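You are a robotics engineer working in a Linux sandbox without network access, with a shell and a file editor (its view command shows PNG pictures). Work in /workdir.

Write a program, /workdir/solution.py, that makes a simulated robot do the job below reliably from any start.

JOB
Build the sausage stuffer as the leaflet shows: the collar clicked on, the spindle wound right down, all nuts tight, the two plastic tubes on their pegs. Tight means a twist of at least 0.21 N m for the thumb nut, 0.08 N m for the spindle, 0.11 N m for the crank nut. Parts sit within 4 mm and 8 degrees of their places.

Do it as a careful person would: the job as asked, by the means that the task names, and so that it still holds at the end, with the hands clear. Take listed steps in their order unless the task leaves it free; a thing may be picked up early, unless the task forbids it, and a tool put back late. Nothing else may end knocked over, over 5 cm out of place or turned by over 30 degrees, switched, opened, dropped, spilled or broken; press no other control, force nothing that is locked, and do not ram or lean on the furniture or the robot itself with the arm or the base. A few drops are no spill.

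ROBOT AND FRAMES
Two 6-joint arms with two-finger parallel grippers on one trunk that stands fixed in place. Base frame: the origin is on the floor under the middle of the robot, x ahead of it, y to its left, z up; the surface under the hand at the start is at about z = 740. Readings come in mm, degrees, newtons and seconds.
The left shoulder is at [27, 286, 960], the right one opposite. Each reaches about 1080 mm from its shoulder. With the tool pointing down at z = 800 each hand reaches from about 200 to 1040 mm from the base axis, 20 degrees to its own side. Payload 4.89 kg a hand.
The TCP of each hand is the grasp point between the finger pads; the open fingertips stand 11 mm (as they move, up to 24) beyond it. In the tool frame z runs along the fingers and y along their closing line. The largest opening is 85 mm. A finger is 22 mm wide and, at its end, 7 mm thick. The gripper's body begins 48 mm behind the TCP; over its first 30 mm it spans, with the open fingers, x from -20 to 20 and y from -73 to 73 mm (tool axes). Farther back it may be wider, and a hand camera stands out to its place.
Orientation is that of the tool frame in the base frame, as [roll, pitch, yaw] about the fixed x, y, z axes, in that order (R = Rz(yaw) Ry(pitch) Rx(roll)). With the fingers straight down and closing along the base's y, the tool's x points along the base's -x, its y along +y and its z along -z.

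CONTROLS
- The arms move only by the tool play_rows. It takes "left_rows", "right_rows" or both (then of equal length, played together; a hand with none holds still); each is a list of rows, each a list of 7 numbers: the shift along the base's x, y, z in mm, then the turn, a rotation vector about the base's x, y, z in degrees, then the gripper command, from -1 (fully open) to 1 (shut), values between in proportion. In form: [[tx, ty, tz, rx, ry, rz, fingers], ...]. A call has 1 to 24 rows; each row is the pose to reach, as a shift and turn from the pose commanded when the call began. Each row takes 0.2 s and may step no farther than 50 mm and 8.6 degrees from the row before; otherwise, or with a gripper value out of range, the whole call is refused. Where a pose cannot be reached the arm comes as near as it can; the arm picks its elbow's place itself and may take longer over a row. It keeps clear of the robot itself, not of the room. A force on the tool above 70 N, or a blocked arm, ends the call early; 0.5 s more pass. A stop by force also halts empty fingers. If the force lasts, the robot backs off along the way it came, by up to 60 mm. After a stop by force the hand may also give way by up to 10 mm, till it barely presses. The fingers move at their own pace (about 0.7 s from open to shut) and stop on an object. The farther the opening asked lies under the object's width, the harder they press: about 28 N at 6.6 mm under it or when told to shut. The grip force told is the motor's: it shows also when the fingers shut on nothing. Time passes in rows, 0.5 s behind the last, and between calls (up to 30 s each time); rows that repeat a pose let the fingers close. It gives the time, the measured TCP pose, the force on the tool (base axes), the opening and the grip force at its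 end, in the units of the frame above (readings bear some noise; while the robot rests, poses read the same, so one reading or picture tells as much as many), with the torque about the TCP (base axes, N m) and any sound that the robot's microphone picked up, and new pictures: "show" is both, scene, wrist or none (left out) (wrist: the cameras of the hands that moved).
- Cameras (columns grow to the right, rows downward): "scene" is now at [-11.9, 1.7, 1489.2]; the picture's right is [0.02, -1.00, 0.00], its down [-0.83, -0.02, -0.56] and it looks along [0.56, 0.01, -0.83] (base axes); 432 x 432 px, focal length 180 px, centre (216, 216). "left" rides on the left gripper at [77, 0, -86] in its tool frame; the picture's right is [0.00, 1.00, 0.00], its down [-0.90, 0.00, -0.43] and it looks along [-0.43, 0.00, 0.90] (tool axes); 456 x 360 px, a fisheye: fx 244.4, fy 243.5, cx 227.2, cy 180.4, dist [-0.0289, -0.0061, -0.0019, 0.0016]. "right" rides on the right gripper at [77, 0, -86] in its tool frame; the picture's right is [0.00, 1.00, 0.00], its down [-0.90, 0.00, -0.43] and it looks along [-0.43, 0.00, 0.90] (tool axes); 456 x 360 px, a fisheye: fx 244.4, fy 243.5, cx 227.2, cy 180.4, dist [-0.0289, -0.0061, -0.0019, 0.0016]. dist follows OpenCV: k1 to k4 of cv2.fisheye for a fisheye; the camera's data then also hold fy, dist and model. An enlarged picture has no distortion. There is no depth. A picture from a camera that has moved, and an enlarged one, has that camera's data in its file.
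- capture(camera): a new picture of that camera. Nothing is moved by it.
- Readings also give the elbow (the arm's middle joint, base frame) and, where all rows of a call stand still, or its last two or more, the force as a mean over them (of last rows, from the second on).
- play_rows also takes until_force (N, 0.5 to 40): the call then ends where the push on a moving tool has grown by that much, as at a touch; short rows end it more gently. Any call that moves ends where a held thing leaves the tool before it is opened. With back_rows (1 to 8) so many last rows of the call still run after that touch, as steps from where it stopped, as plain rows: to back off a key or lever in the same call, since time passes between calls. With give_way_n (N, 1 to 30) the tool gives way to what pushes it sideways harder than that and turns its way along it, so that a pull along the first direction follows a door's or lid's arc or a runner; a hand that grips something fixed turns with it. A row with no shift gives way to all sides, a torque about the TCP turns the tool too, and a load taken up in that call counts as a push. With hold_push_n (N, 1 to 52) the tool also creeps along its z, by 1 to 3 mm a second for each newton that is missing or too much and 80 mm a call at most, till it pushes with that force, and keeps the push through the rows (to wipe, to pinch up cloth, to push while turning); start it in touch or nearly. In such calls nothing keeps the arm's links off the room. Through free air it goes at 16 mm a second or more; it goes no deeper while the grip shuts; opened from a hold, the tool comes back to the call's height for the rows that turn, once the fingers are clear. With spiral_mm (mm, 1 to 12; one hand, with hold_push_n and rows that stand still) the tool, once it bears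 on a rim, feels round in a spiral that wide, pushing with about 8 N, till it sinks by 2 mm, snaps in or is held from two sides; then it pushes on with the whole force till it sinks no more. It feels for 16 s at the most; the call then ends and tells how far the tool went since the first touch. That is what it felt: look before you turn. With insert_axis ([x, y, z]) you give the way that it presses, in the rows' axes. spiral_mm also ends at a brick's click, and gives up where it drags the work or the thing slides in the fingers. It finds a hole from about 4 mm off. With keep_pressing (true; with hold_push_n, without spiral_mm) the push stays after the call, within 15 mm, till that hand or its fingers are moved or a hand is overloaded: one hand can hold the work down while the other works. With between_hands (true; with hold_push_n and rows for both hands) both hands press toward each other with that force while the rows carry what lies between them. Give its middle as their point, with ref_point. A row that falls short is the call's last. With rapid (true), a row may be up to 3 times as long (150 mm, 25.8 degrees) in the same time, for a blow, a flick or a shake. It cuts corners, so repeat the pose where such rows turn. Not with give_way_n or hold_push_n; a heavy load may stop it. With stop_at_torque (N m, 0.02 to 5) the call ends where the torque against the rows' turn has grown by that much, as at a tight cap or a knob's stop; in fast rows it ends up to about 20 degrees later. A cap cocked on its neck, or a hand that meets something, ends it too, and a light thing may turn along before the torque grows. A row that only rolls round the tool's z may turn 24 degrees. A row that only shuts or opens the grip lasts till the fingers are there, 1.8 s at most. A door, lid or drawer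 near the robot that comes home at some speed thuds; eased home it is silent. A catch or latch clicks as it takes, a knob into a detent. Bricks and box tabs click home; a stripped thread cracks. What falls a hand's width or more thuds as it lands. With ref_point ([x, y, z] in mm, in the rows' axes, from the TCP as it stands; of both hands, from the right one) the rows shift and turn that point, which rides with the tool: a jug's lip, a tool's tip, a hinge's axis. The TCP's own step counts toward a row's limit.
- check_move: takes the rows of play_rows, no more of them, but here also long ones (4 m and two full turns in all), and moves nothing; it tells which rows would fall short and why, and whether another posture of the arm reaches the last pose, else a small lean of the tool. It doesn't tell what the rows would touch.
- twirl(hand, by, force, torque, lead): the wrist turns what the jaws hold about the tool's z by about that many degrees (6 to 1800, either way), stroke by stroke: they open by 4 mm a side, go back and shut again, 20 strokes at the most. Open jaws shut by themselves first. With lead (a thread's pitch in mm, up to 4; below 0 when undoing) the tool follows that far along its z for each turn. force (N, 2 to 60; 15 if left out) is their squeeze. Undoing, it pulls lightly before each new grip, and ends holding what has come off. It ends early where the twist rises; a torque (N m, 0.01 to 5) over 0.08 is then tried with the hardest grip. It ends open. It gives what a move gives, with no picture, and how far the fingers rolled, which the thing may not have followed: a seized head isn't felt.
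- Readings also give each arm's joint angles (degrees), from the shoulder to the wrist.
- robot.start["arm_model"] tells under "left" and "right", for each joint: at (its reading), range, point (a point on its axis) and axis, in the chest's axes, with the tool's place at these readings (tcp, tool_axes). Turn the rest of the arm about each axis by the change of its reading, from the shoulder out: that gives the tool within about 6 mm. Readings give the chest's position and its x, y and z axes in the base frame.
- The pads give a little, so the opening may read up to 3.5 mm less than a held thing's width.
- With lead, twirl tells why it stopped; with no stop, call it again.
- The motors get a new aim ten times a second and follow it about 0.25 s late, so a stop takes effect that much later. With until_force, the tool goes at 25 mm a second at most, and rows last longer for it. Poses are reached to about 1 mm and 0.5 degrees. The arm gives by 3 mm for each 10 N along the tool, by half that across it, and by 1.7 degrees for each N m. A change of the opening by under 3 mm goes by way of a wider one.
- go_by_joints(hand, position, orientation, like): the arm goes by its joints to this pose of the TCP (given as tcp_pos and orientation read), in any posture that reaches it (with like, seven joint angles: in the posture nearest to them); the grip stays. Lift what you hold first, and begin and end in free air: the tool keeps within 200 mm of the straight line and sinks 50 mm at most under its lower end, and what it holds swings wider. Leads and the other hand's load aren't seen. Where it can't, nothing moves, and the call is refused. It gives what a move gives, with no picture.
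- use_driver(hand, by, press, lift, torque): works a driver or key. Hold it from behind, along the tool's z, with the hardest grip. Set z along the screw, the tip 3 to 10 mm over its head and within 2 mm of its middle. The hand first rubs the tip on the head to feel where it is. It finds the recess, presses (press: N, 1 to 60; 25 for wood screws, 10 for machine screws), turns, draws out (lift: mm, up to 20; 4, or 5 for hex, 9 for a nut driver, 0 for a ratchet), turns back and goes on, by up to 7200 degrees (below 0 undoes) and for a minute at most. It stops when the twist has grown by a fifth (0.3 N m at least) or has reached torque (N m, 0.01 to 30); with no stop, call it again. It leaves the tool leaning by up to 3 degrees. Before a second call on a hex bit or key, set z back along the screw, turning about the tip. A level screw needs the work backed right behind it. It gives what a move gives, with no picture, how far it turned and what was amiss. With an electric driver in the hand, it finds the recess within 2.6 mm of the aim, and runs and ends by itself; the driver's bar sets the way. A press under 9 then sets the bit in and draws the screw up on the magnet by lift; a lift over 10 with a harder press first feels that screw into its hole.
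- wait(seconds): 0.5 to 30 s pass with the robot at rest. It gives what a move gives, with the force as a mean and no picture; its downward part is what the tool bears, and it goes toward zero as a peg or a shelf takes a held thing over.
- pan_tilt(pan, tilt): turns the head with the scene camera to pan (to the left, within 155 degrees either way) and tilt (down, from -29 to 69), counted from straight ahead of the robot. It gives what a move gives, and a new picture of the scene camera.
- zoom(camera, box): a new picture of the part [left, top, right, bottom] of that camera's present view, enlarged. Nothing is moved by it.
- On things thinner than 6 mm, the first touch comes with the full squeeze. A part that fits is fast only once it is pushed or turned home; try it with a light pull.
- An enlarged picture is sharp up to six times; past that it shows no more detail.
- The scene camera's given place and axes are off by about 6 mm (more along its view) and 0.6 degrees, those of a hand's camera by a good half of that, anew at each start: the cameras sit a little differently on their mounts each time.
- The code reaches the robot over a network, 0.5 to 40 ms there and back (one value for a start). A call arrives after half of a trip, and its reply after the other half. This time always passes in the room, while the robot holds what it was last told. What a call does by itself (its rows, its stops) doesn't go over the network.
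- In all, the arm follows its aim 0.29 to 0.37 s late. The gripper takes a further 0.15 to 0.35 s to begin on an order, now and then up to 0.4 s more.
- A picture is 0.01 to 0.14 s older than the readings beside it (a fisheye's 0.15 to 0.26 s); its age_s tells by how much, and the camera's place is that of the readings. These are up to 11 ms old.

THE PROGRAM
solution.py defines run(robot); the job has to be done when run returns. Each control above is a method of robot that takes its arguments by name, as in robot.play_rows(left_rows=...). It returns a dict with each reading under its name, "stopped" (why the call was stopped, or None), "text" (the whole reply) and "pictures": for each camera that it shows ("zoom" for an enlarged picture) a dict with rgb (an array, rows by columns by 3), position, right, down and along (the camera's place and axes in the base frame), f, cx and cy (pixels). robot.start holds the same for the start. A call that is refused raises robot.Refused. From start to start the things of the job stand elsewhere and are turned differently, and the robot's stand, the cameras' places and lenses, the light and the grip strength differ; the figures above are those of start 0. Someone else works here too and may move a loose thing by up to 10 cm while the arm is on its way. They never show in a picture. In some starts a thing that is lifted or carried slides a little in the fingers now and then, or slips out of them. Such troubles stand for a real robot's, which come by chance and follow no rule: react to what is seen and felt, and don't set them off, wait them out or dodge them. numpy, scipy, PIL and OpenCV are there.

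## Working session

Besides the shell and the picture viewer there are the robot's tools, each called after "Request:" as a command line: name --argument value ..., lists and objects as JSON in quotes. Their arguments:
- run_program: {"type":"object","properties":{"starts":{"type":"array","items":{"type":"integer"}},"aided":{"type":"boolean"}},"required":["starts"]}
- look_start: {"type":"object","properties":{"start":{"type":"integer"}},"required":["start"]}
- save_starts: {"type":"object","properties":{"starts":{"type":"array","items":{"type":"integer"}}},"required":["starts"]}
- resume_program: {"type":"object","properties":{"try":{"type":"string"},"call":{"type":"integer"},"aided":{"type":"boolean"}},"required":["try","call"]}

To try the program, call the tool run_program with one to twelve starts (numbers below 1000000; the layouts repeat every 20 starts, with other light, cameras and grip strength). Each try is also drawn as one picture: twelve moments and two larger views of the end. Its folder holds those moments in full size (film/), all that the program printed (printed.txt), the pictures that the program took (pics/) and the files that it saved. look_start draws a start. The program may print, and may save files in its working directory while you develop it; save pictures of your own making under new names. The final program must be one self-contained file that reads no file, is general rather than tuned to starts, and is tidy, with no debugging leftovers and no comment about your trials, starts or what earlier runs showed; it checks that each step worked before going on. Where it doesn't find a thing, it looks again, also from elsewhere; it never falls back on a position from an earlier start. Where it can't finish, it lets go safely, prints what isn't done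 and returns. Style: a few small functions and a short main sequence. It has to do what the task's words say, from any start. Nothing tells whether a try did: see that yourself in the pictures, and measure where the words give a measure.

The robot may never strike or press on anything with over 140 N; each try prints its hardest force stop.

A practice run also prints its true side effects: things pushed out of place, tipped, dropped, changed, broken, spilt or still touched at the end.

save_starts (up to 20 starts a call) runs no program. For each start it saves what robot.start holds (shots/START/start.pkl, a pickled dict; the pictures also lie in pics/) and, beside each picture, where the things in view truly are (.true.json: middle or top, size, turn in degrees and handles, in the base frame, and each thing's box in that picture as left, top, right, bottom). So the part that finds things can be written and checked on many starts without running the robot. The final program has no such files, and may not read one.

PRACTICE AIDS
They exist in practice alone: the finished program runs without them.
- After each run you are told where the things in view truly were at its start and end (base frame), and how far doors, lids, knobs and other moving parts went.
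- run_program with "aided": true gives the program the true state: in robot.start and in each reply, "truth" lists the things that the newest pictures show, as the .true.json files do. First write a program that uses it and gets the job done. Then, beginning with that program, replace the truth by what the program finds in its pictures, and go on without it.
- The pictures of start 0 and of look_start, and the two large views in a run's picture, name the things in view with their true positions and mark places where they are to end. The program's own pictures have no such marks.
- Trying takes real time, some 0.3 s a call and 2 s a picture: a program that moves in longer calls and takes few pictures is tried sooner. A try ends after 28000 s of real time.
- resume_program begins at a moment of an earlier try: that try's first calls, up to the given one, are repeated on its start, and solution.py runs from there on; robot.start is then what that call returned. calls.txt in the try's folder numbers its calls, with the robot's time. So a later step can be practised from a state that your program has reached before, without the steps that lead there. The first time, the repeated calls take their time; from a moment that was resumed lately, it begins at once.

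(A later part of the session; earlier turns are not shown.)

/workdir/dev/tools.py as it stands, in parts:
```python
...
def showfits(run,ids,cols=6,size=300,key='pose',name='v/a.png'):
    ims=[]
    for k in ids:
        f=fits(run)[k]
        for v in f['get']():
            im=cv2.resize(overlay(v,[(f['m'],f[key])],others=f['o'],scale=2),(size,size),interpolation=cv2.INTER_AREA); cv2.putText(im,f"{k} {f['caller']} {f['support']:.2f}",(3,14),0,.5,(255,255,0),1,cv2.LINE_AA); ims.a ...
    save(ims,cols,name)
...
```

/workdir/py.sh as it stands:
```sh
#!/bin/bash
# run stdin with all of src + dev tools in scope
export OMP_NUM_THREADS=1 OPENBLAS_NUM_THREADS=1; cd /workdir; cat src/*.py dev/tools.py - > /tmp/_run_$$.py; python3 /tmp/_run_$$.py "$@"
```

```bash
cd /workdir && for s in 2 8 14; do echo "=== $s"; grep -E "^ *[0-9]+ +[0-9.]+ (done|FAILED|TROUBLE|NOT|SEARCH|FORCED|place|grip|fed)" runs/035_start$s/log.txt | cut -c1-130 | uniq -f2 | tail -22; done
```

```text
=== 2
 181  332.4 grip cost 2.0 lean 0 open 73 back 35 room 12 left
 187  341.6 FORCED DROP fork 8 16 at [-18.4  81.3 201.2]
 187  341.6 TROUBLE hover it has slipped out of the fingers
 204  369.2 SEARCH fork [442.9 -26.8 749. ] 130 -> [517.1 -53.1 787.2] tilt 19
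 219  394.1 SEARCH fork [482.9 246.4 749. ] 300 -> [438.7 194.7 776.3] tilt 0
 227  413.5 grip cost 2.0 lean 0 open 73 back 35 room 12 left
 236  431.1 place [442.4 -28.  755. ] final lean 1 misfit 1.4 0.4
 243  478.8 TROUBLE feed it does not go in
 253  494.3 place [442.4 -28.  755. ] final lean 1 misfit 0.4 0.3
 256  502.3 fed to -7.3
 274  530.7 SEARCH fork [442.4 -28.  749. ] 130 -> [367.  -79.2 741.2] tilt 90
 282  550.5 TROUBLE approach there is no room to grip it
 290  567.8 grip cost 8.0 lean 3 open 43 back 35 room 12 right
 296  576.2 FORCED DROP thumb nut 2 15 at [-136.7 -134.1   76.7]
 296  576.2 TROUBLE hover it has slipped out of the fingers
 307  589.7 SEARCH thumb nut [ 404.7 -193.   749. ] 130 -> [ 380.7 -130.5  741.4] tilt 2
 323  619.9 TROUBLE approach there is no room to grip it
 331  636.4 grip cost 11.0 lean 29 open 43 back 35 room 5 right
 340  657.9 place [ 473.6 -303.9  761.7] ASIDE 22 lean 60 misfit 0.3 0.1
 341  659.4 fed to 6.3
 353  684.2 TROUBLE approach there is no room to grip it
 415  802.5 FAILED fork [-76.5 -20.7 -14. ] tilt 89.7 485s cpu 65
=== 8
 248  456.3 place [529.6  19.1 758.9] final lean 0 misfit 0.4 0.2
 251  464.0 fed to 0.5
 261  482.4 done piston [ 0.9 -0.   0.7] tilt 0.2 196s cpu 31
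 270  498.2 grip cost 2.0 lean 7 open 22 back 35 room 12 left
 276  508.2 FORCED DROP seal 10 27 at [-102.   294.7  209.6]
 276  508.2 TROUBLE hover it has slipped out of the fingers
 287  522.0 SEARCH seal [468.6 265.1 748.9] 130 -> [461.7 278.8 752. ] tilt 0
 295  538.0 grip cost 2.0 lean 0 open 22 back 35 room 12 left
 308  555.0 place [529.6  19.1 766.3] final lean 1 misfit 0.5 0.4
 309  556.7 fed to 74.2
 319  575.0 grip cost 2.0 lean 0 open 30 back 35 room 8 left
 326  593.1 fed to 0.9
 335  607.7 done seal [0.2 0.5 1.1] tilt 1.6 125s cpu 13
 344  626.7 grip cost 2.0 lean 0 open 42 back 35 room 12 left
 355  651.6 place [530.5  19.3 775.9] final lean 0 misfit 0.4 0.2
 358  657.6 fed to 22.1
 366  669.7 done seal plate [-0.3 -0.4  1.1] tilt 0.6 62s cpu 12
 374  685.5 grip cost 2.0 lean 1 open 41 back 35 room 12 left
 380  695.5 FORCED DROP collar 13 16 at [  0.3  -0.3 178.1]
 380  695.5 TROUBLE hover it has slipped out of the fingers
 390  715.7 TROUBLE approach there is no room to grip it
 496  991.6 FAILED collar [0.4 0.5 1. ] tilt 2.7 322s cpu 98
=== 14
  69  147.3 grip cost 2.0 lean 0 open 18 back 35 room 12 left
  75  156.5 FORCED DROP barrel 9 16 at [ 33.5  60.4 199.7]
  75  156.5 TROUBLE hover it has slipped out of the fingers
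  92  184.4 SEARCH barrel [ 566.5 -163.9  749.6] 130 -> [ 569.7 -173.6  797.8] tilt 104
 101  208.1 TROUBLE approach there is no room to grip it
 223  441.6 FAILED barrel [ 10.  -48.6  63.1] tilt 102.9 345s cpu 48
```

```bash
cd /workdir && echo "=== 8"; awk '/FORCED DROP collar/,0' runs/035_start8/log.txt | cut -c1-170 | head -24;  echo "=== 14"; awk '/FORCED DROP barrel/,0' runs/035_start14/log.txt | cut -c1-170 | head -50
```

```text
=== 8
 380  695.5 FORCED DROP collar 13 16 at [  0.3  -0.3 178.1]
 380  695.5 TROUBLE hover it has slipped out of the fingers
 380  695.5 > recover
 381  697.0     2r [0. 0. 0. 0. 0. 0.] l  -> [530.1  19.9 917.8] F [ 0.4  0.2 -0.2] w 45.5 0.0  left_mean force: [0.1, 0.03, 0.04] right_mean force: [-0.1, -0.11, -0.02]
 382  698.2     2r [0. 0. 0. 0. 0. 0.] r  -> [ 400.5 -520.1 1089.5] F [ 0.   0.3 -0.5] w 85.3 0.1  left_mean force: [0.19, -0.09, -0.08] right_mean force: [-0.01, -0.04, 
 382  698.2 > locate collar
 384  702.8     19r [15.4 12.6 15.9 -1.7 -9.3 99.6] l  -> [546.2  32.4 933.8] F [ 0.5 -0.2  0.4] w 45.5 0.1  left_mean force: [-0.01, 0.05, -0.03] right_mean force: [0.18
 387  708.1     22r [ -11.8  -32.6   -0.1    0.1    0.2 -120. ] l  -> [534.4   0.2 934.1] F [-1.  -0.1  0.8] w 45.5 0.1  left_mean force: [0.13, -0.14, 0.1] right_mean fo
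 388  708.1 fit#295 measure COLLAR sup 0.72 moved [ 0.1  0.4  1.2  1.8 -0.3  0.2] at [530.6  19.8 795.1] tilt 1.8
 388  708.1 fit#296 measure COLLAR sup 0.71 moved [ 0.1  0.3 -2.8  1.4 -0.4  0.9] at [530.6  19.7 795.2] tilt 1.5
 388  708.1 fit#297 measure COLLAR sup 0.71 moved [ 0.1  0.3 -3.7  1.4 -0.5  0.7] at [530.6  19.7 795.2] tilt 1.5
 388  708.1 fit#298 measure COLLAR sup 0.70 moved [ 0.1  0.3 -6.8  1.3 -0.2  0.6] at [530.6  19.6 795.1] tilt 1.3
 388  708.1 fit#299 measure COLLAR sup 0.72 moved [ 0.  -0.   0.  -0.2 -0.2  0.8] at [530.6  19.7 795.2] tilt 1.6
 388  708.1 fit#300 measure COLLAR sup 0.72 moved [-0.  -0.1  3.   0.   0.   0.4] at [530.6  19.8 795.2] tilt 1.8
 388  708.1 fit#301 measure COLLAR sup 0.70 moved [-0.3 -0.3 -1.9 -2.2  1.8 -0.2] at [530.3  19.4 796.2] tilt 1.6
 388  708.1 > take collar
 388  708.1 > approach collar
 390  715.7     22r [-134.4  519.8  154.8    5.6    6.8   80.2] l  -> [ 400.5  518.9 1087.4] F [ 0.6  0.2 -0.4] w 45.5 0.1  left_mean force: [-0.12, 0.15, 0.04] right_mea
 390  715.7 TROUBLE approach there is no room to grip it
 390  715.7 > recover
 391  721.4     2r [0. 0. 0. 0. 0. 0.] l  -> [ 400.6  518.9 1087.4] F [ 0.9 -0.7  0.6] w 52.6 0.0  left_mean force: [-0.32, -0.01, 0.16] right_mean force: [-0.09, 0.06, 0
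 392  722.5     2r [0. 0. 0. 0. 0. 0.] r  -> [ 400.5 -520.1 1089.5] F [ 0.8 -1.2  0.1] w 85.3 0.0  left_mean force: [0.06, -0.13, 0.04] right_mean force: [0.2, 0.03, -0.1
 392  722.5 > locate collar
 394  727.6     21r [ 149.8 -499.1 -153.7   -0.    -8.1   -0.2] l  -> [549.7  20.  934.3] F [0.3 0.2 0.2] w 52.6 0.1  left_mean force: [0.02, -0.6, -0.19] right_mean forc
=== 14
  75  156.5 FORCED DROP barrel 9 16 at [ 33.5  60.4 199.7]
  75  156.5 TROUBLE hover it has slipped out of the fingers
  75  156.5 > recover
  76  158.0     2r [0. 0. 0. 0. 0. 0.] l  -> [ 534.5 -194.   975.7] F [0.4 0.9 1.1] w 22.6 0.0  left_mean force: [-0.13, 0.02, 0.0] right_mean force: [0.02, -0.3, -0.01]
  77  159.1     2r [0. 0. 0. 0. 0. 0.] r  -> [ 400.2 -520.1 1089.5] F [ 0.  -1.3 -0.3] w 85.3 0.1  left_mean force: [0.32, 0.01, -0.15] right_mean force: [0.02, 0.32, 0.3
  77  159.1 > locate barrel
  79  163.2     14r [-23.3  20.9   3.7  -6.2 -22.   60.8] l  -> [ 510.6 -172.2  979.9] F [ 0.  -0.4 -0.2] w 39.8 0.1  left_mean force: [0.1, 0.08, 0.09] right_mean force:
  82  167.7     18r [ 31.8  51.1  -0.5  -0.1  -0.2 -89.8] l  -> [ 543.2 -122.   979.4] F [0.1 0.9 0.3] w 39.8 0.0  left_mean force: [-0.14, 0.15, 0.16] right_mean force: 
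  83  167.7 fit#29 measure BARREL sup 0.10 moved [-1.1  2.   4.8  0.9  0.1  0.4] at [ 564.9 -161.   760.4] tilt 0.9
  83  167.7 fit#30 measure BARREL sup 0.12 moved [-2.1  3.2  2.2  1.9  0.9  0.6] at [ 563.8 -159.8  761.8] tilt 2.1
  83  167.7 fit#31 measure BARREL sup 0.15 moved [-5.6  1.5  2.3  1.5  2.8 -0.9] at [ 560.3 -161.5  765.9] tilt 3.2
  83  167.7 fit#32 measure BARREL sup 0.15 moved [-0.9  0.1  1.2 -0.4  0.1  0.4] at [ 573.3 -178.4  769.7] tilt 17.1
  83  167.7 fit#33 measure BARREL sup 0.15 moved [-0.1 -0.4  0.1 -0.1  0.  -0.5] at [ 560.2 -161.8  766. ] tilt 3.2
  83  167.7 fit#34 measure BARREL sup 0.15 moved [ 0.2 -0.8  2.1 -0.3 -0.4 -0.4] at [ 560.3 -162.1  765. ] tilt 2.7
  83  167.7 fit#35 measure BARREL sup 0.16 moved [-0.4  0.4 -1.5  0.4  0.7  0.1] at [ 560.1 -161.1  767.4] tilt 4.1
  85  176.8     22r [-21.7 -79.7   8.1   1.1   4.8 115.4] l  -> [ 520.7 -201.2  987.5] F [ 0.3 -0.5 -1.1] w 39.8 0.0  left_mean force: [0.01, -0.18, -0.03] right_mean for
  88  180.6     15r [ -5.1  66.6  -0.    0.5   0.2 -69.9] l  -> [ 515.9 -135.1  988. ] F [ 0.7 -0.6  0.3] w 39.8 0.1  left_mean force: [-0.1, -0.06, 0.18] right_mean forc
  91  184.4     15r [ 60.7  29.1  -0.5  -0.    0.3 -70. ] l  -> [ 576.8 -105.9  986.7] F [-0.1  0.6  0.3] w 39.8 0.0  left_mean force: [0.04, -0.13, -0.09] right_mean for
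  92  184.4 fit#36 find BODY sup 0.61 moved [-0.4  0.3  0.2 -0.4 -0.1 -0.4] at [ 575.  -212.1  819.1] tilt 103.5
  92  184.4 SEARCH barrel [ 566.5 -163.9  749.6] 130 -> [ 569.7 -173.6  797.8] tilt 104
  94  193.5     21r [-48.6 -78.4  -7.4  -3.1  -3.9 114.5] l  -> [ 528.  -183.8  979.9] F [ 1.1 -0.4  0. ] w 39.8 0.0  left_mean force: [0.1, -0.14, -0.09] right_mean forc
  97  198.1     19r [ 31.   51.7  -0.6  -0.2   0.2 -89.9] l  -> [ 558.9 -132.3  979.4] F [-0.9 -0.5 -0.7] w 39.8 0.1  left_mean force: [-0.02, -0.14, -0.09] right_mean fo
  98  198.1 fit#37 measure BARREL sup 0.54 moved [ 0.2 -0.5 -0.6  0.7 -0.4  0.1] at [ 575.2 -212.6  818.5] tilt 102.9
  98  198.1 fit#38 measure BARREL sup 0.54 moved [-0.  -0.   0.   0.  -0.1  0. ] at [ 575.2 -212.6  818.5] tilt 102.9
  98  198.1 fit#39 measure BARREL sup 0.53 moved [-0.8  2.8 -0.6 -0.1  0.7 -0.1] at [ 575.2 -212.7  818.5] tilt 102.9
  98  198.1 fit#40 measure BARREL sup 0.30 moved [ 0.3 -0.2 -0.4  1.4  0.7  0.4] at [ 574.7 -210.   817.4] tilt 101.4
  98  198.1 > take barrel
  98  198.1 > approach barrel
 100  207.0     24r [-158.9  652.3  110.2   14.2   18.7   73.2] l  -> [ 400.2  520.7 1088.3] F [-0.5  0.3  0.5] w 39.8 0.2  
 101  208.1     2r [0. 0. 0. 0. 0. 0.] l  -> [ 400.3  520.7 1088.2] F [ 0.3  0.1 -0.4] w 39.8 0.2  left_mean force: [-0.05, 0.38, 0.09] right_mean force: [0.02, 0.28, 0.0
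 101  208.1 TROUBLE approach there is no room to grip it
 101  208.1 > recover
 102  209.5     2r [0. 0. 0. 0. 0. 0.] l  -> [ 400.3  520.7 1088.2] F [ 0.5  0.5 -0.2] w 46.5 0.1  left_mean force: [-0.03, 0.24, 0.21] right_mean force: [0.07, -0.03, -0
 103  210.6     2r [0. 0. 0. 0. 0. 0.] r  -> [ 400.1 -520.1 1089.5] F [-0.4  0.1  0.1] w 85.3 0.1  left_mean force: [0.29, -0.12, -0.03] right_mean force: [-0.03, -0.06, 
 103  210.6 > locate barrel
 105  216.3     24r [ 131.  -675.9 -109.    -4.4  -21.7  -23.7] l  -> [ 530.7 -155.   980.3] F [0.1 0.  0.5] w 46.5 0.2  
 106  217.6     3r [ 0.  -0.1  0.   0.  -0.   0. ] l  -> [ 530.6 -155.   980.3] F [ 0.   0.8 -0.6] w 46.5 0.1  left_mean force: [0.13, 0.09, 0.04] right_mean force: [0.1,
 109  222.0     18r [ 57.9  19.9  -1.1  -0.    0.1 -90.4] l  -> [ 588.9 -136.6  979.3] F [-0.1 -0.5 -0.5] w 46.5 0.1  left_mean force: [-0.12, 0.02, 0.01] right_mean forc
 110  222.0 fit#41 measure BARREL sup 0.65 moved [-0.6  0.9  0.8 -0.5 -0.7  0.1] at [ 574.6 -211.8  819.3] tilt 103.6
 110  222.0 fit#42 measure BARREL sup 0.66 moved [-0.  -0.  -0.   0.  -0.1  0. ] at [ 574.6 -211.8  819.3] tilt 103.6
 110  222.0 fit#43 measure BARREL sup 0.32 moved [-0.1  0.8 -0.3 -1.5 -0.4  0.2] at [ 575.3 -213.8  819.8] tilt 105.1
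 110  222.0 fit#44 measure BARREL sup 0.28 moved [ 0.1 -0.5 -0.1  0.1 -0.1 -0.1] at [ 573.9 -209.5  818.5] tilt 103.5
 110  222.0 > take barrel
 110  222.0 > approach barrel
 112  229.9     24r [-188.9  656.6  110.3   21.9   14.2  112.9] l  -> [ 399.1  519.4 1089.3] F [0.3 0.5 0.8] w 46.5 0.0  
 113  231.0     2r [0. 0. 0. 0. 0. 0.] l  -> [ 399.1  519.4 1089.3] F [-0.7 -0.6 -0.3] w 46.5 0.0  left_mean force: [-0.14, -0.15, 0.03] right_mean force: [-0.06, -0.01, 
 113  231.0 TROUBLE approach there is no room to grip it
 113  231.0 > recover
 114  232.3     2r [0. 0. 0. 0. 0. 0.] l  -> [ 399.1  519.4 1089.3] F [-0.6  0.9  0.6] w 54.0 0.0  left_mean force: [-0.03, -0.07, 0.05] right_mean force: [-0.01, 0.05, 0
 115  233.5     2r [0. 0. 0. 0. 0. 0.] r  -> [ 400.1 -520.1 1089.5] F [ 0.   0.1 -1.1] w 85.3 0.1  left_mean force: [0.14, -0.14, -0.01] right_mean force: [0.05, 0.06, -0
```

```bash
cd /workdir && echo "=== 12"; grep -E "^ *[0-9]+ +[0-9.]+ (done|FAILED|TROUBLE|NOT|SEARCH|FORCED|place|grip|fed)" runs/035_start12/log.txt | cut -c1-130 | awk '/done washer/{n++} n>=2' | tail -62; grep "done fork" runs/035_start12/log.txt
```

```text
=== 12
 591 1080.9 done washer [-0.1  0.6  0.2] tilt 1.2 48s cpu 4
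 599 1095.2 grip cost 2.0 lean 2 open 43 back 35 room 12 right
 605 1104.4 FORCED DROP thumb nut 1 11 at [ 22.7 243.7  78.8]
 605 1104.4 TROUBLE hover it has slipped out of the fingers
 616 1119.9 SEARCH thumb nut [ 464.1 -261.8  748.7] 130 -> [ 435.2 -315.7  754.6] tilt 1
 625 1136.7 grip cost 2.0 lean 3 open 43 back 35 room 12 right
 636 1152.0 place [ 475.7 -150.2  894.6] final lean 4 misfit 0.4 0.0
 638 1155.4 fed to 8.2
 660 1338.3 done thumb nut [ 0.1  0.1 -0. ] tilt 1.5 257s cpu 9
 668 1352.5 grip cost 2.0 lean 3 open 43 back 35 room 12 right
 679 1367.7 place [491.8  -3.  894.6] final lean 0 misfit 0.5 0.3
 681 1377.4 fed to 7.3
 706 1560.3 done thumb nut [-0.2  0.6  1. ] tilt 2.6 222s cpu 5
 714 1575.2 grip cost 2.0 lean 0 open 43 back 35 room 12 right
 720 1584.1 FORCED DROP spindle 7 17 at [-103.1  203.9  129.2]
 720 1584.1 TROUBLE hover it has slipped out of the fingers
 731 1597.3 SEARCH spindle [ 538.3 -184.6  748.7] 130 -> [ 536.1 -220.1  755.3] tilt 87
 739 1616.8 grip cost 11.0 lean 16 open 43 back 35 room 8 right
 749 1639.2 place [ 454.5 -342.8  746.7] ASIDE 13 lean 89 misfit 0.5 0.3
 750 1641.3 fed to 2.7
 761 1662.6 grip cost 2.0 lean 0 open 43 back 35 room 12 right
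 772 1678.2 place [483.9 -75.9 852.3] final lean 1 misfit 0.5 0.3
 773 1679.6 fed to 48.1
 802 1823.5 done spindle [-0.3  0.6 -0.1] tilt 0.4 263s cpu 26
 810 1842.6 grip cost 4.0 lean 0 open 38 back 35 room 12 right
 821 1859.4 place [483.9 -76.4 927.3] final lean 0 misfit 0.5 0.2
 824 1864.0 fed to 0.2
 833 1876.6 done crank [-0.7  0.1  3. ] tilt 10.3 53s cpu 5
 842 1892.5 grip cost 9.0 lean 6 open 40 back 35 room 12 right
 848 1901.6 FORCED DROP crank nut 7 16 at [ 44.3 273.3  38.4]
 848 1901.6 TROUBLE hover it has slipped out of the fingers
 859 1915.3 SEARCH crank nut [ 436.2 -346.   748.7] 130 -> [ 419.7 -346.1  755.9] tilt 0
 867 1927.2 grip cost 2.0 lean 1 open 40 back 35 room 12 right
 880 1944.4 place [483.9 -76.4 938.8] final lean 0 misfit 0.6 0.3
 882 1953.9 fed to 7.1
 900 2152.9 done crank nut [ 0.  -0.1  0.9] tilt 1.3 276s cpu 11
 908 2178.8 grip cost 8.0 lean 37 open 29 back 35 room 12 right
 923 2211.0 place [ 543.4 -156.6  754.7] final lean 60 misfit 0.6 0.1
 926 2232.7 fed to -0.3
 935 2246.0 done white tube [ 0.2 -0.7  0.7] tilt 0.1 93s cpu 28
 943 2264.7 grip cost 8.0 lean 30 open 24 back 35 room 12 right
 953 2281.2 place [559.3 -11.4 754.7] final lean 31 misfit 0.1 0.1
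 956 2286.1 fed to 1.2
 965 2300.9 done black tube [-0.8 -0.1  1. ] tilt 0.1 55s cpu 8
 975 2333.4 grip cost 9.0 lean 32 open 73 back 35 room 8 left
 983 2376.1 fed to 4.3
 994 2412.2 grip cost 9.0 lean 30 open 73 back 35 room 5 left
 998 2418.9 TROUBLE hover it has slipped out of the fingers
1009 2455.4 grip cost 12.5 lean 34 open 66 back 35 room 3 left
1011 2458.4 TROUBLE take the fingers met something on the way to it
1023 2499.1 grip cost 10.5 lean 29 open 66 back 35 room 3 left
1026 2503.7 TROUBLE take the fingers missed it
1039 2555.2 grip cost 9.5 lean 59 open 66 back 35 room 1 right
1040 2555.2 TROUBLE take it has been moved
1052 2592.3 grip cost 9.0 lean 33 open 73 back 35 room 5 left
1055 2597.0 TROUBLE take the fingers missed it
1065 2615.1 done fork [ 0.5 -0.5  3.7] tilt 5.8 314s cpu 110
 231  455.1 done fork [ 0.8 -0.2  1.1] tilt 0.0 48s cpu 4
1065 2615.1 done fork [ 0.5 -0.5  3.7] tilt 5.8 314s cpu 110
```

```bash
cd /workdir && echo "=== 13 washer"; awk '/FORCED DROP washer/{n++} n==1' runs/035_start13/log.txt | grep -E -A5 "grip cost|SEARCH" | grep -vE "measure|^--|> " | sed 's/left_mean.*//' | cut -c1-175 | head -48
```

```text
=== 13 washer
 428  740.3 grip cost 7.0 lean 1 open 35 back 35 room 8 right
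 429  740.3 fit#356 take WASHER sup 0.93 moved [ 0.1  0.   0.  -0.  -0.  -0. ] at [ 464.8 -225.2  748.9] tilt 1.4
 429  740.3 fit#357 take WASHER sup 0.69 moved [ 0.   0.1  0.   0.2 -0.4 -0.1] at [ 464.8 -225.2  748.9] tilt 1.6
 431  745.0 TROUBLE take the fingers missed it
 442  764.9 grip cost 8.5 lean 4 open 28 back 35 room 5 right
 443  764.9 fit#362 take WASHER sup 0.81 moved [ 0.4  0.   0.  -0.   0.   0. ] at [ 469.4 -224.3  748.3] tilt 3.8
 443  764.9 fit#363 take WASHER sup 0.58 moved [ 0.3  0.  -0.1  0.4 -1.3  0.1] at [ 469.4 -224.3  748.1] tilt 5.2
 445  770.0 TROUBLE take the fingers missed it
 456  788.2 grip cost 15.5 lean 31 open 35 back 35 room 8 right
 457  788.2 fit#368 take WASHER sup 0.79 moved [-0.5  0.  -0.  -0.  -0.  -0. ] at [ 472.3 -224.6  748. ] tilt 4.5
 457  788.2 fit#369 take WASHER sup 0.60 moved [-0.8  0.1  0.3 -0.5  4.7 -0.4] at [ 472.  -224.5  748.3] tilt 1.5
 478  823.6 grip cost 9.0 lean 2 open 35 back 35 room 12 right
 479  823.6 fit#382 take WASHER sup 0.77 moved [-0.2  0.  -0.  -0.  -0.  -0. ] at [ 553.5 -271.4  748.9] tilt 2.0
 479  823.6 fit#383 take WASHER sup 0.61 moved [-0.3  0.1 -0.5  2.4 -0.6 -0.3] at [ 553.4 -271.3  748.5] tilt 1.9
 481  829.1 TROUBLE take the fingers missed it
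 492  847.2 grip cost 10.5 lean 5 open 28 back 35 room 12 right
 493  847.2 fit#388 take WASHER sup 0.77 moved [-0.3 -0.  -0.   0.  -0.  -0. ] at [ 557.1 -269.2  748.4] tilt 5.1
 493  847.2 fit#389 take WASHER sup 0.61 moved [-0.5 -0.1 -0.7 -1.3  6.1 -0.2] at [ 556.9 -269.4  747.8] tilt 1.6
 495  852.2 TROUBLE take the fingers missed it
 506  868.2 grip cost 11.0 lean 6 open 35 back 35 room 12 right
 507  868.2 fit#394 take WASHER sup 0.81 moved [-0.2 -0.  -0.   0.  -0.   0. ] at [ 556.4 -266.7  748.8] tilt 5.8
 507  868.2 fit#395 take WASHER sup 0.60 moved [-0.3  0.1 -0.5  2.4  5.5  0.3] at [ 556.3 -266.6  748.3] tilt 0.5
 536  913.5 grip cost 2.0 lean 7 open 35 back 35 room 3 right
 537  913.5 fit#418 take WASHER sup 0.86 moved [-0.1  0.  -0.  -0.  -0.  -0. ] at [ 472.2 -250.   757.1] tilt 6.7
 537  913.5 fit#419 take WASHER sup 0.61 moved [ 0.   0.1 -0.4  2.2  1.1  0.3] at [ 472.4 -249.8  756.7] tilt 4.9
 539  918.6 TROUBLE take the fingers missed it
 550  940.1 grip cost 15.5 lean 9 open 35 back 35 room 8 right
 551  940.1 fit#425 take WASHER sup 0.89 moved [ 0.1  0.   0.  -0.   0.   0. ] at [ 474.6 -261.6  753.3] tilt 29.4
 551  940.1 fit#426 take WASHER sup 0.63 moved [ 0.1  0.1  0.   0.4 -0.3 -0.2] at [ 474.6 -261.5  753.3] tilt 29.9
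```

```bash
cd /workdir && for r in runs/03[0235]_* runs/027_*; do n=$(grep -c "done fork" $r/log.txt); [ $n -eq 2 ] && echo $(basename $r) $(grep "done fork" $r/log.txt | cut -c22-70 | tr '\n' '|'); done; sed -n '/^ 908 2178.8 grip/,/^ 998 2418.9 TROUBLE/p' runs/035_start12/log.txt | grep -vE "fitted|^ *[0-9]+ +[0-9.]+ > " | sed 's/left_mean.*//' | cut -c1-185 | awk '/measure/{if(n++%4) next} {print}' | head -90
```

```text
030_start420 [ 0.3 -0.7 1. ] tilt 0.4 50s cpu 4| [ 0.4 -0.7 1.4] tilt 0.4 15s cpu 2|
030_start428 [-0. 0.1 2. ] tilt 0.7 50s cpu 4| [-0.6 -1.1 2.1] tilt 0.4 17s cpu 2|
030_start429 [ 0.2 -0.5 0.4] tilt 0.2 45s cpu 4| [ 0. -0.5 0.8] tilt 0.2 15s cpu 2|
030_start430 [0.3 0.5 1.2] tilt 0.1 49s cpu 4| [-0.1 0.2 0.8] tilt 0.1 16s cpu 2|
030_start433 [ 0.8 0.9 -0.3] tilt 3.0 67s cpu 4| [ 0.4 0.4 -0.4] tilt 1.8 15s cpu 2|
030_start434 [0.7 1.1 0.4] tilt 2.5 54s cpu 4| [0. 1. 0.4] tilt 0.4 18s cpu 2|
030_start439 [ 0.2 -0.4 -0.5] tilt 0.3 47s cpu 4| [ 0.5 -0.3 -0.5] tilt 0.3 16s cpu 2|
030_start443 [1.1 0.7 0.4] tilt 3.2 56s cpu 4| [0.5 0.8 1. ] tilt 1.7 17s cpu 2|
032_start501 [0.8 0.5 0.7] tilt 1.4 46s cpu 4| [0.1 0.5 0.6] tilt 0.0 16s cpu 2|
032_start502 [ 0.7 -0. 1.3] tilt 2.1 52s cpu 4| [ 0.7 -0.2 1.7] tilt 0.4 15s cpu 2|
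032_start504 [ 0.2 -0.7 0.8] tilt 0.3 51s cpu 4| [-0.1 -0.9 0.9] tilt 0.4 17s cpu 2|
032_start505 [ 0. -0.4 -0.4] tilt 0.0 50s cpu 5| [-0.1 0.7 0.1] tilt 0.3 15s cpu 2|
032_start506 [ 0.2 0.1 -0.3] tilt 0.3 46s cpu 5| [-0.4 -0.1 0.4] tilt 0.5 16s cpu 2|
032_start507 [-0. -0.1 -0.2] tilt 0.1 48s cpu 4| [-0.3 -0.8 -0.1] tilt 0.4 16s cpu 2|
032_start511 [-0.5 0.1 0.7] tilt 0.3 48s cpu 4| [-0.6 0.3 1.2] tilt 0.3 17s cpu 2|
032_start515 [-1.2 -1.4 -0.8] tilt 2.2 47s cpu 4| [ 0.2 -1.1 -0.4] tilt 0.2 17s cpu 2|
032_start516 [-1.9 -0.3 0.8] tilt 4.4 48s cpu 4| [ 0.3 -0.4 0.5] tilt 0.4 16s cpu 2|
032_start517 [ 1.2 -0.5 -2. ] tilt 0.4 401s cpu 74| [ 0.3 -0.4 -1.6] tilt 0.4 16s cpu 2|
033_start523 [ 0.9 0.7 -0.6] tilt 0.1 50s cpu 4| [ 1. -0. -0.1] tilt 1.6 18s cpu 3|
033_start528 [-0.2 -0.3 0.4] tilt 0.2 49s cpu 5| [-0.1 -0.7 0.3] tilt 0.4 17s cpu 3|
033_start529 [-0.1 0.1 0.6] tilt 0.2 47s cpu 4| [-0.1 0.1 0.9] tilt 0.3 17s cpu 3|
033_start530 [0.5 0.6 0.8] tilt 0.1 48s cpu 4| [0.4 0.5 1.4] tilt 0.1 16s cpu 2|
033_start532 [0.6 0.6 0.7] tilt 2.7 47s cpu 5| [ 1.6 -1. 1.7] tilt 2.2 17s cpu 2|
033_start533 [-0.1 0.8 0.3] tilt 0.3 48s cpu 5| [ 0.3 0.7 -0. ] tilt 0.7 17s cpu 3|
033_start534 [-0.3 -0.2 0.8] tilt 0.1 51s cpu 5| [-0.5 -0.2 1.3] tilt 0.3 18s cpu 2|
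033_start538 [-0.6 -0.7 2. ] tilt 0.4 60s cpu 6| [-0. -0.9 2.2] tilt 1.2 17s cpu 2|
033_start539 [ 0.2 -0.3 -0.1] tilt 0.2 52s cpu 4| [-0.2 -0.6 -0.2] tilt 0.5 16s cpu 3|
035_start0 [-0.2 -0.5 0.3] tilt 3.1 113s cpu 18| [ 0.1 -0.3 0.8] tilt 0.1 16s cpu 3|
035_start11 [-0.1 -0.6 1.8] tilt 2.2 62s cpu 6| [ 0.1 -0.8 1.3] tilt 0.4 18s cpu 3|
035_start12 [ 0.8 -0.2 1.1] tilt 0.0 48s cpu 4| [ 0.5 -0.5 3.7] tilt 5.8 314s cpu 110|
035_start18 [ 0.2 -0.3 0.2] tilt 0.3 48s cpu 4| [ 0. -0.3 0.2] tilt 0.3 18s cpu 2|
035_start19 [0.1 0.7 0.3] tilt 0.1 284s cpu 50| [0.1 0.5 0.4] tilt 0.5 17s cpu 3|
035_start4 [ 0.2 0.4 -0.5] tilt 1.7 60s cpu 6| [ 0.8 0.4 -0.6] tilt 0.7 18s cpu 3|
 908 2178.8 grip cost 8.0 lean 37 open 29 back 35 room 12 right
 909 2178.8 fit#748 take WHITE_TUBE sup 0.61 moved [-0.4  0.   0.   0.  -0.1  0.1] at [ 724.6 -390.1  756.5] tilt 96.8
 909 2178.8 fit#749 take WHITE_TUBE sup 0.58 moved [-0.1  0.   0.1 -0.   0.1  0. ] at [ 724.9 -390.1  756.6] tilt 97.0
 910 2181.8     10r [-20.3  -2.  -27.5   0.    0.4   0.1] r {'until_force': 4.0} -> [ 790.4 -386.7  767.5] F [0.5 0.2 0.1] w 29.1 0.0  
 911 2183.3     2r [0. 0. 0. 0. 0. 0.] r  -> [ 790.4 -386.7  767.6] F [-0.2  0.6  0.6] w 14.8 26.1  
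 912 2185.0     4r [ 0.  0. 30.  0.  0.  0.] r  -> [ 790.6 -387.2  797.1] F [-0.8  0.3  0.3] w 14.8 26.6  
 913 2185.0     check right hand would fall short: row 3, 4, 5 (row 3: joint 3 at its end (1 is at the shoulder); short by 73.0 mm a
 915 2192.4     24r [-244.4  212.   100.1   82.7  -66.9   69.4] r  -> [ 545.7 -174.7  895.7] F [ 0.6 -0.8  0.6] w 14.8 26.0  
 916 2193.8     3r [  0.1  -0.  -25.3  -0.    0.    0. ] r  -> [ 546.9 -174.6  868.5] F [-0.5  0.3 -0.3] w 14.8 26.4  
 917 2193.8 fit#750 check_host BASE sup 0.59 moved [-0.3  1.1 -0.   0.  -0.   0.1] at [483.5 -75.5 738.7] tilt 0.0
 919 2207.4     6r [ -1.   -0.4 -28.2   0.1  -0.5   0.5] r {'until_force': 4.0} -> [ 545.6 -174.5  842.6] F [ 0.2  0.  -0.2] w 14.8 26.5  
 920 2208.3     1r [ 0.3 -0.4 -2.2  0.   0.   0. ] r {'until_force': 4.0} -> [ 545.6 -175.4  840.5] F [ 0.5  0.3 -0.3] w 14.8 26.1  
 921 2209.2     1r [ 0.3  0.5 -0.1  0.   0.   0. ] r {'until_force': 4.0} -> [ 545.4 -174.7  840.6] F [ 0.1 -0.2 -0.7] w 14.8 26.2  
 922 2210.1     1r [ 0.6 -0.2 -0.2  0.   0.   0. ] r {'until_force': 4.0} -> [ 545.4 -174.7  840.6] F [ 0.1  0.7 -0.2] w 14.8 25.8  
 923 2211.0     1r [ 0.6 -0.2 -0.2  0.   0.   0. ] r {'until_force': 4.0} -> [ 546.4 -174.5  839.6] F [ 0.   0.2 -0.2] w 14.8 26.4  
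 923 2211.0 place [ 543.4 -156.6  754.7] final lean 60 misfit 0.6 0.1
 924 2212.9     6r [ 0.   0.  -8.2  0.   0.   0. ] r {'until_force': 4.0} -> [ 546.1 -175.5  834. ] F [-0.1 -0.1  0.8] w 14.8 25.9 STOP stopped in row 6 (right hand): the force on the t
 925 2231.6     2r [0. 0. 0. 0. 0. 0.] r {'hold_push_n': 9, 'insert_axis': [-0.0, -0.0, -1.0], 'spiral_mm': 4} -> [ 545.6 -172.8  819.3] F [-1.7 -3.4  7.8] w 14.8 26.2  
 926 2232.7     2r [ 0.   0.  -2.1  0.   0.   0. ] r {'until_force': 4.0} -> [ 546.  -172.7  819.4] F [ 0.8 -2.1  1.6] w 14.8 26.3 STOP stopped in row 2 (right hand): the force on the t
 926 2232.7 fed to -0.3
 927 2234.6     6r [0. 0. 0. 0. 0. 0.] r {'hold_push_n': 10, 'insert_axis': [-0.0, -0.0, -1.0]} -> [ 545.9 -172.8  819.3] F [-3.  -6.2 10.9] w 14.8 26.3  
 928 2236.5     2r [0. 0. 0. 0. 0. 0.] r  -> [ 545.8 -172.9  819.3] F [0.4 0.5 0.7] w 21.6 0.1  
 929 2237.8     3r [  4.7 -30.1  17.2   0.    0.    0. ] r  -> [ 550.8 -200.2  831.9] F [-0.4 -0.1  0.1] w 21.6 0.0  
 931 2241.6     14r [-14.3  17.5 126.  -38.8   2.9 -24.6] r  -> [ 537.  -182.6  960.6] F [0.1 0.  0.5] w 40.4 0.1  
 934 2246.0     17r [  7.4  24.9  -0.4  -5.3   9.7 -89.9] r  -> [ 544.3 -158.4  959. ] F [-0.2  0.8 -0.1] w 40.4 0.1  
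 935 2246.0 fit#843 measure WHITE_TUBE sup 0.60 moved [-0.1  0.7  0.7  0.  -0.1  0. ] at [ 543.3 -155.9  755.4] tilt 0.1
 935 2246.0 fit#847 measure WHITE_TUBE sup 0.61 moved [ 0. -0. -0. -0.  0.  0.] at [ 543.3 -155.9  755.4] tilt 0.1
 935 2246.0 done white tube [ 0.2 -0.7  0.7] tilt 0.1 93s cpu 28
 935 2246.0 ===== 18 black tube
 937 2252.4     15r [  67.  -286.    -8.2   -5.5   -8.7  -33. ] r  -> [ 611.9 -444.4  950.8] F [-0.7  0.4  0.5] w 40.4 0.0  
 940 2256.8     17r [ -2.5 -38.2   0.    0.1  -0.1  90. ] r  -> [ 608.4 -482.2  952.4] F [ 0.  -0.5  0.3] w 40.4 0.2  
 941 2256.8 fit#851 measure BLACK_TUBE sup 0.70 moved [ 0. -0.  0. -0. -0.  0.] at [ 629.1 -465.6  747.3] tilt 0.1
 943 2264.7     17r [  46.9    9.3 -103.9  -11.8   52.7  -51.9] r  -> [ 653.6 -473.4  847.2] F [ 0.2  0.  -1. ] w 24.2 0.1  
 943 2264.7 grip cost 8.0 lean 30 open 24 back 35 room 12 right
 944 2264.7 fit#854 take BLACK_TUBE sup 0.69 moved [-0.6  0.   0.  -0.  -0.1  0. ] at [ 628.5 -465.6  747.3] tilt 0.1
 944 2264.7 fit#855 take BLACK_TUBE sup 0.56 moved [-0.2  0.   0.1  0.   0.1  0.1] at [ 629.  -465.6  747.4] tilt 0.1
 945 2267.6     9r [-15.2   5.2 -28.9  -0.1   0.2  -0.3] r {'until_force': 4.0} -> [ 639.7 -467.9  819.1] F [-1.2  0.7 -0.4] w 24.2 0.1  
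 946 2269.3     2r [0. 0. 0. 0. 0. 0.] r  -> [ 639.8 -467.9  819.1] F [-0.6 -0.3  0.3] w 10.7 35.8  
 947 2271.0     4r [ 0.  0. 30.  0.  0.  0.] r  -> [ 640.1 -467.1  847.9] F [ 0.3  0.8 -0.2] w 10.7 35.7  
 949 2276.8     24r [-73.9 447.1  32.   -0.1  -0.2 -35.5] r  -> [568.  -18.6 882.9] F [1.1 0.2 0. ] w 10.7 36.0  
 950 2276.8 fit#856 check_host BASE sup 0.49 moved [-0.1  0.7  0.   0.  -0.   0.7] at [483.6 -75.9 738.7] tilt 0.0
 952 2280.3     8r [ -1.   -2.1 -36.3   0.6   0.4  -0.3] r {'until_force': 4.0} -> [565.3 -22.5 843.6] F [-0.4 -0.5  0. ] w 10.7 35.8  
 953 2281.2     1r [1.7 1.9 3.  0.  0.  0. ] r {'until_force': 4.0} -> [567.  -20.5 846.7] F [-0.2  0.9 -0.4] w 10.7 36.1  
 953 2281.2 place [559.3 -11.4 754.7] final lean 31 misfit 0.1 0.1
 954 2283.3     7r [ 0.   0.  -9.1  0.   0.   0. ] r {'until_force': 4.0} -> [566.8 -20.8 838.1] F [-0.8  1.2  0.3] w 10.7 35.5  
 955 2284.4     2r [ 0.  0. -7.  0.  0.  0.] r {'until_force': 4.0} -> [567.  -21.2 831.1] F [-0.8  0.7  0.9] w 10.7 35.9  
 956 2286.1     5r [ 0.   0.  -7.5  0.   0.   0. ] r {'until_force': 4.0} -> [566.7 -20.2 827.3] F [0.5 0.3 0.6] w 10.7 35.4 STOP stopped in row 5 (right hand): the force on the tool ch
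 956 2286.1 fed to 1.2
 957 2288.0     6r [0. 0. 0. 0. 0. 0.] r {'hold_push_n': 10, 'insert_axis': [-0.0, -0.0, -1.0]} -> [566.9 -19.9 827.2] F [-2.7 -0.1 10.7] w 10.7 35.8  
 958 2289.7     2r [0. 0. 0. 0. 0. 0.] r  -> [566.7 -19.9 827.2] F [ 0.  -0.8  0.5] w 17.0 0.1  
 959 2291.0     3r [ 11.  -13.9  30.2   0.    0.    0. ] r  -> [578.8 -34.8 853.2] F [-0.3 -1.  -0.2] w 17.0 0.1  
 961 2296.2     21r [-107.2   31.3  134.7  -30.8  -56.2   41.1] r  -> [471.2  -3.2 990.2] F [0.2 0.3 0. ] w 39.8 0.2  
 964 2300.9     18r [ 83.6 -61.6  10.1  -6.9   8.6  90. ] r  -> [555.3 -65.5 997.7] F [-0.4 -0.2  0.5] w 39.8 0.1  
 965 2300.9 fit#866 measure BLACK_TUBE sup 0.71 moved [ 0.8  0.  -3.  -0.1 -0.   0.1] at [560.1 -11.4 755.7] tilt 0.1
 965 2300.9 fit#870 measure BLACK_TUBE sup 0.71 moved [-0.  0.  3. -0.  0. -0.] at [560.1 -11.4 755.7] tilt 0.1
 965 2300.9 done black tube [-0.8 -0.1  1. ] tilt 0.1 55s cpu 8
 965 2300.9 ===== 2 fork
 967 2307.7     20r [-155.3 -454.5   91.   -16.1   17.8  -83.3] r  -> [ 399.  -516.6 1089.7] F [0.5 0.1 0. ] w 39.8 0.1  
 969 2313.2     23r [  25.2 -599.2 -136.2   -0.4  -42.    -1.5] l  -> [424.9 -81.1 954.4] F [ 0.2 -0.5 -0.1] w 76.0 0.0  
 972 2318.2     20r [115.5  14.2  34.4  24.   23.  -87.8] l  -> [540.6 -68.2 987.7] F [-0.3  0.3  0. ] w 76.0 0.1  
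 973 2318.2 fit#874 measure FORK sup 0.59 moved [0.2 7.6 7.8 1.5 1.5 0.2] at [541.3 -75.2 770.5] tilt 2.1
 973 2318.2 fit#878 measure FORK sup 0.64 moved [-0.1  0.2 -2.9 -0.  -0.  -0. ] at [541.  -76.1 762.1] tilt 3.9
 975 2333.4     21r [  33.8  -16.2 -143.1   38.7   29.    81.7] l  -> [571.5 -82.4 847. ] F [ 0.1 -0.6 -0.2] w 72.8 0.0  
 975 2333.4 grip cost 9.0 lean 32 open 73 back 35 room 8 left
 976 2333.4 fit#879 take FORK sup 0.79 moved [-0.1 -0.   0.   0.   0.1  0.1] at [541.  -76.1 762.1] tilt 3.9
 976 2333.4 fit#880 take FORK sup 0.61 moved [-0.3 -0.1 -0.7  0.1  0.4  0.3] at [540.7 -76.1 761.4] tilt 4.1
 977 2336.1     9r [-15.9   1.7 -33.6   0.1   0.5   0.5] l {'until_force': 4.0} -> [558.  -82.7 812.1] F [ 0.7 -0.3  0. ] w 72.8 0.0  
 978 2337.8     2r [0. 0. 0. 0. 0. 0.] l  -> [558.  -83.7 812.6] F [-0.5 -2.2  1.2] w 59.5 29.9  
 979 2339.0     1r [ 0.   0.  -1.6  0.   0.   0. ] l {'until_force': 4.0} -> [558.  -83.7 812.6] F [-0.7 -2.7  1.2] w 59.5 29.1 STOP stopped in row 1 (left hand): the force on the tool 
 980 2356.3     2r [0. 0. 0. 0. 0. 0.] l {'hold_push_n': 9, 'insert_axis': [-0.0, -0.0, -1.0], 'spiral_mm': 4} -> [554.5 -83.5 811.6] F [ 7.3 -5.9  6.7] w 59.3 29.2  
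 981 2357.5     6r [ 0.   0.  -7.8  0.   0.   0. ] l {'until_force': 4.0} -> [554.6 -83.6 811.5] F [ 1.1 -1.4 -0.2] w 59.3 28.8 STOP stopped in row 3 (left hand): the force on the tool 
 982 2374.8     2r [0. 0. 0. 0. 0. 0.] l {'hold_push_n': 9, 'insert_axis': [-0.0, -0.0, -1.0], 'spiral_mm': 4} -> [556.7 -84.6 810.4] F [ 3.4 -4.9  6.9] w 59.3 29.2  
 983 2376.1     5r [ 0.   0.  -6.6  0.   0.   0. ] l {'until_force': 4.0} -> [556.7 -84.5 810.6] F [ 2.1 -4.2  0.9] w 59.3 29.4 STOP stopped in row 4 (left hand): the force on the tool 
 983 2376.1 fed to 4.3
 984 2378.0     6r [0. 0. 0. 0. 0. 0.] l {'hold_push_n': 10, 'insert_axis': [-0.0, -0.0, -1.0]} -> [556.6 -84.7 810.4] F [ 3.9 -5.9  8.3] w 59.3 29.1  
 985 2379.9     2r [0. 0. 0. 0. 0. 0.] l  -> [556.6 -84.7 810.4] F [-0.6  0.2  0.3] w 66.0 0.0  
 986 2381.2     3r [18.  -3.8 29.8  0.   0.   0. ] l  -> [572.4 -85.2 835.7] F [0.  1.1 0.1] w 66.0 0.0  
 988 2386.5     21r [-32.   18.3 153.1 -37.9 -28.5 -77.7] l  -> [540.  -67.2 988.8] F [1.1 0.3 0.6] w 66.0 0.1  
 991 2391.8     20r [-115.4  -14.1  -35.5  -24.2  -23.3   87.6] l  -> [424.1 -81.7 952.8] F [-0.6 -0.1  0.3] w 66.0 0.0  
 992 2391.8 fit#884 measure FORK sup 0.52 moved [ 0.9  9.3 10.7  4.3 -1.3  0.3] at [542.  -73.6 765.4] tilt 4.5
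 994 2412.2     19r [ 146.8   -0.8 -100.6    9.3   70.6   -0.4] l  -> [573.8 -82.8 853.1] F [0.4 0.1 1.6] w 72.7 0.1  
 994 2412.2 grip cost 9.0 lean 30 open 73 back 35 room 5 left
 995 2412.2 fit#888 take FORK sup 0.60 moved [-0.   0.   0.  -0.   0.3 -0.1] at [542.1 -71.1 768.4] tilt 5.7
 995 2412.2 fit#889 take FORK sup 0.47 moved [-0.1  1.7 -0.6  1.7  0.4 -0.3] at [542.1 -69.4 767.8] tilt 7.4
 996 2415.3     10r [-19.7   5.3 -33.1   1.8   0.6  -0.1] l {'until_force': 4.0} -> [553.1 -77.5 820.3] F [-0.7  0.9  0.4] w 72.7 0.0  
 997 2417.5     2r [0. 0. 0. 0. 0. 0.] l  -> [553.3 -83.1 824. ] F [ -0.5 -12.5   7.7] w 59.3 35.1  
 998 2418.9     4r [ 0.  0. 30.  0.  0.  0.] l  -> [553.5 -81.6 835.2] F [ 0.2 -2.   1.1] w 48.6 1.6 STOP stopped in row 4 (left hand): the held thing left the tool; the commanded pose 
 998 2418.9 TROUBLE hover it has slipped out of the fingers
```

```bash
cd /workdir && grep -E "fit#(87[1-9]|88[1-7]) " runs/035_start12/log.txt | cut -c13-140; timeout 250 ./py.sh <<'EOF'
showfits('035_start12',[873,878,884],cols=3,size=400)
EOF
```

```text
fit#871 measure BLACK_TUBE sup 0.71 moved [ 0.  -0.  -3.   0.  -0.   0.1] at [560.1 -11.4 755.7] tilt 0.1
fit#872 measure FORK sup 0.62 moved [ 0.1  6.5 10.9  1.3  1.7  0.2] at [541.1 -76.4 765.6] tilt 2.1
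fit#873 measure FORK sup 0.64 moved [-0.   6.8  3.3  3.5  1.7  0.1] at [541.  -76.1 762. ] tilt 3.9
fit#874 measure FORK sup 0.59 moved [0.2 7.6 7.8 1.5 1.5 0.2] at [541.3 -75.2 770.5] tilt 2.1
fit#875 measure FORK sup 0.42 moved [  1.8  -6.9 -26.6  10.2  -3.9  -0.8] at [542.1 -89.5 729.2] tilt 11.0
fit#876 measure FORK sup 0.64 moved [-0.  0.  0. -0.  0. -0.] at [541.  -76.1 762. ] tilt 3.9
fit#877 measure FORK sup 0.64 moved [ 0.1 -0.2  3.  -0.  -0.  -0. ] at [541.  -76.1 762.1] tilt 3.9
fit#878 measure FORK sup 0.64 moved [-0.1  0.2 -2.9 -0.  -0.  -0. ] at [541.  -76.1 762.1] tilt 3.9
fit#879 take FORK sup 0.79 moved [-0.1 -0.   0.   0.   0.1  0.1] at [541.  -76.1 762.1] tilt 3.9
fit#881 measure FORK sup 0.52 moved [ 0.9  9.3 10.7  4.3 -1.3  0.3] at [542.  -73.6 765.4] tilt 4.5
fit#882 measure FORK sup 0.54 moved [ 1.1 11.7  9.3  5.6 -1.5  0.3] at [542.1 -71.2 767.9] tilt 5.8
fit#883 measure FORK sup 0.52 moved [ 1.  10.4  7.6  3.9 -1.4  0.3] at [542.  -72.5 770.3] tilt 4.1
fit#884 measure FORK sup 0.52 moved [ 0.9  9.3 10.7  4.3 -1.3  0.3] at [542.  -73.6 765.4] tilt 4.5
fit#885 measure FORK sup 0.54 moved [-0.   0.1  0.5 -0.   0.   0. ] at [542.1 -71.1 768.4] tilt 5.8
fit#886 measure FORK sup 0.54 moved [-0.1 -0.2  3.4 -0.   0.   0. ] at [542.1 -71.1 768.4] tilt 5.8
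fit#887 measure FORK sup 0.51 moved [-0.  -0.8  0.  -1.8  0.1 -0. ] at [542.  -72.3 770.9] tilt 4.1
```

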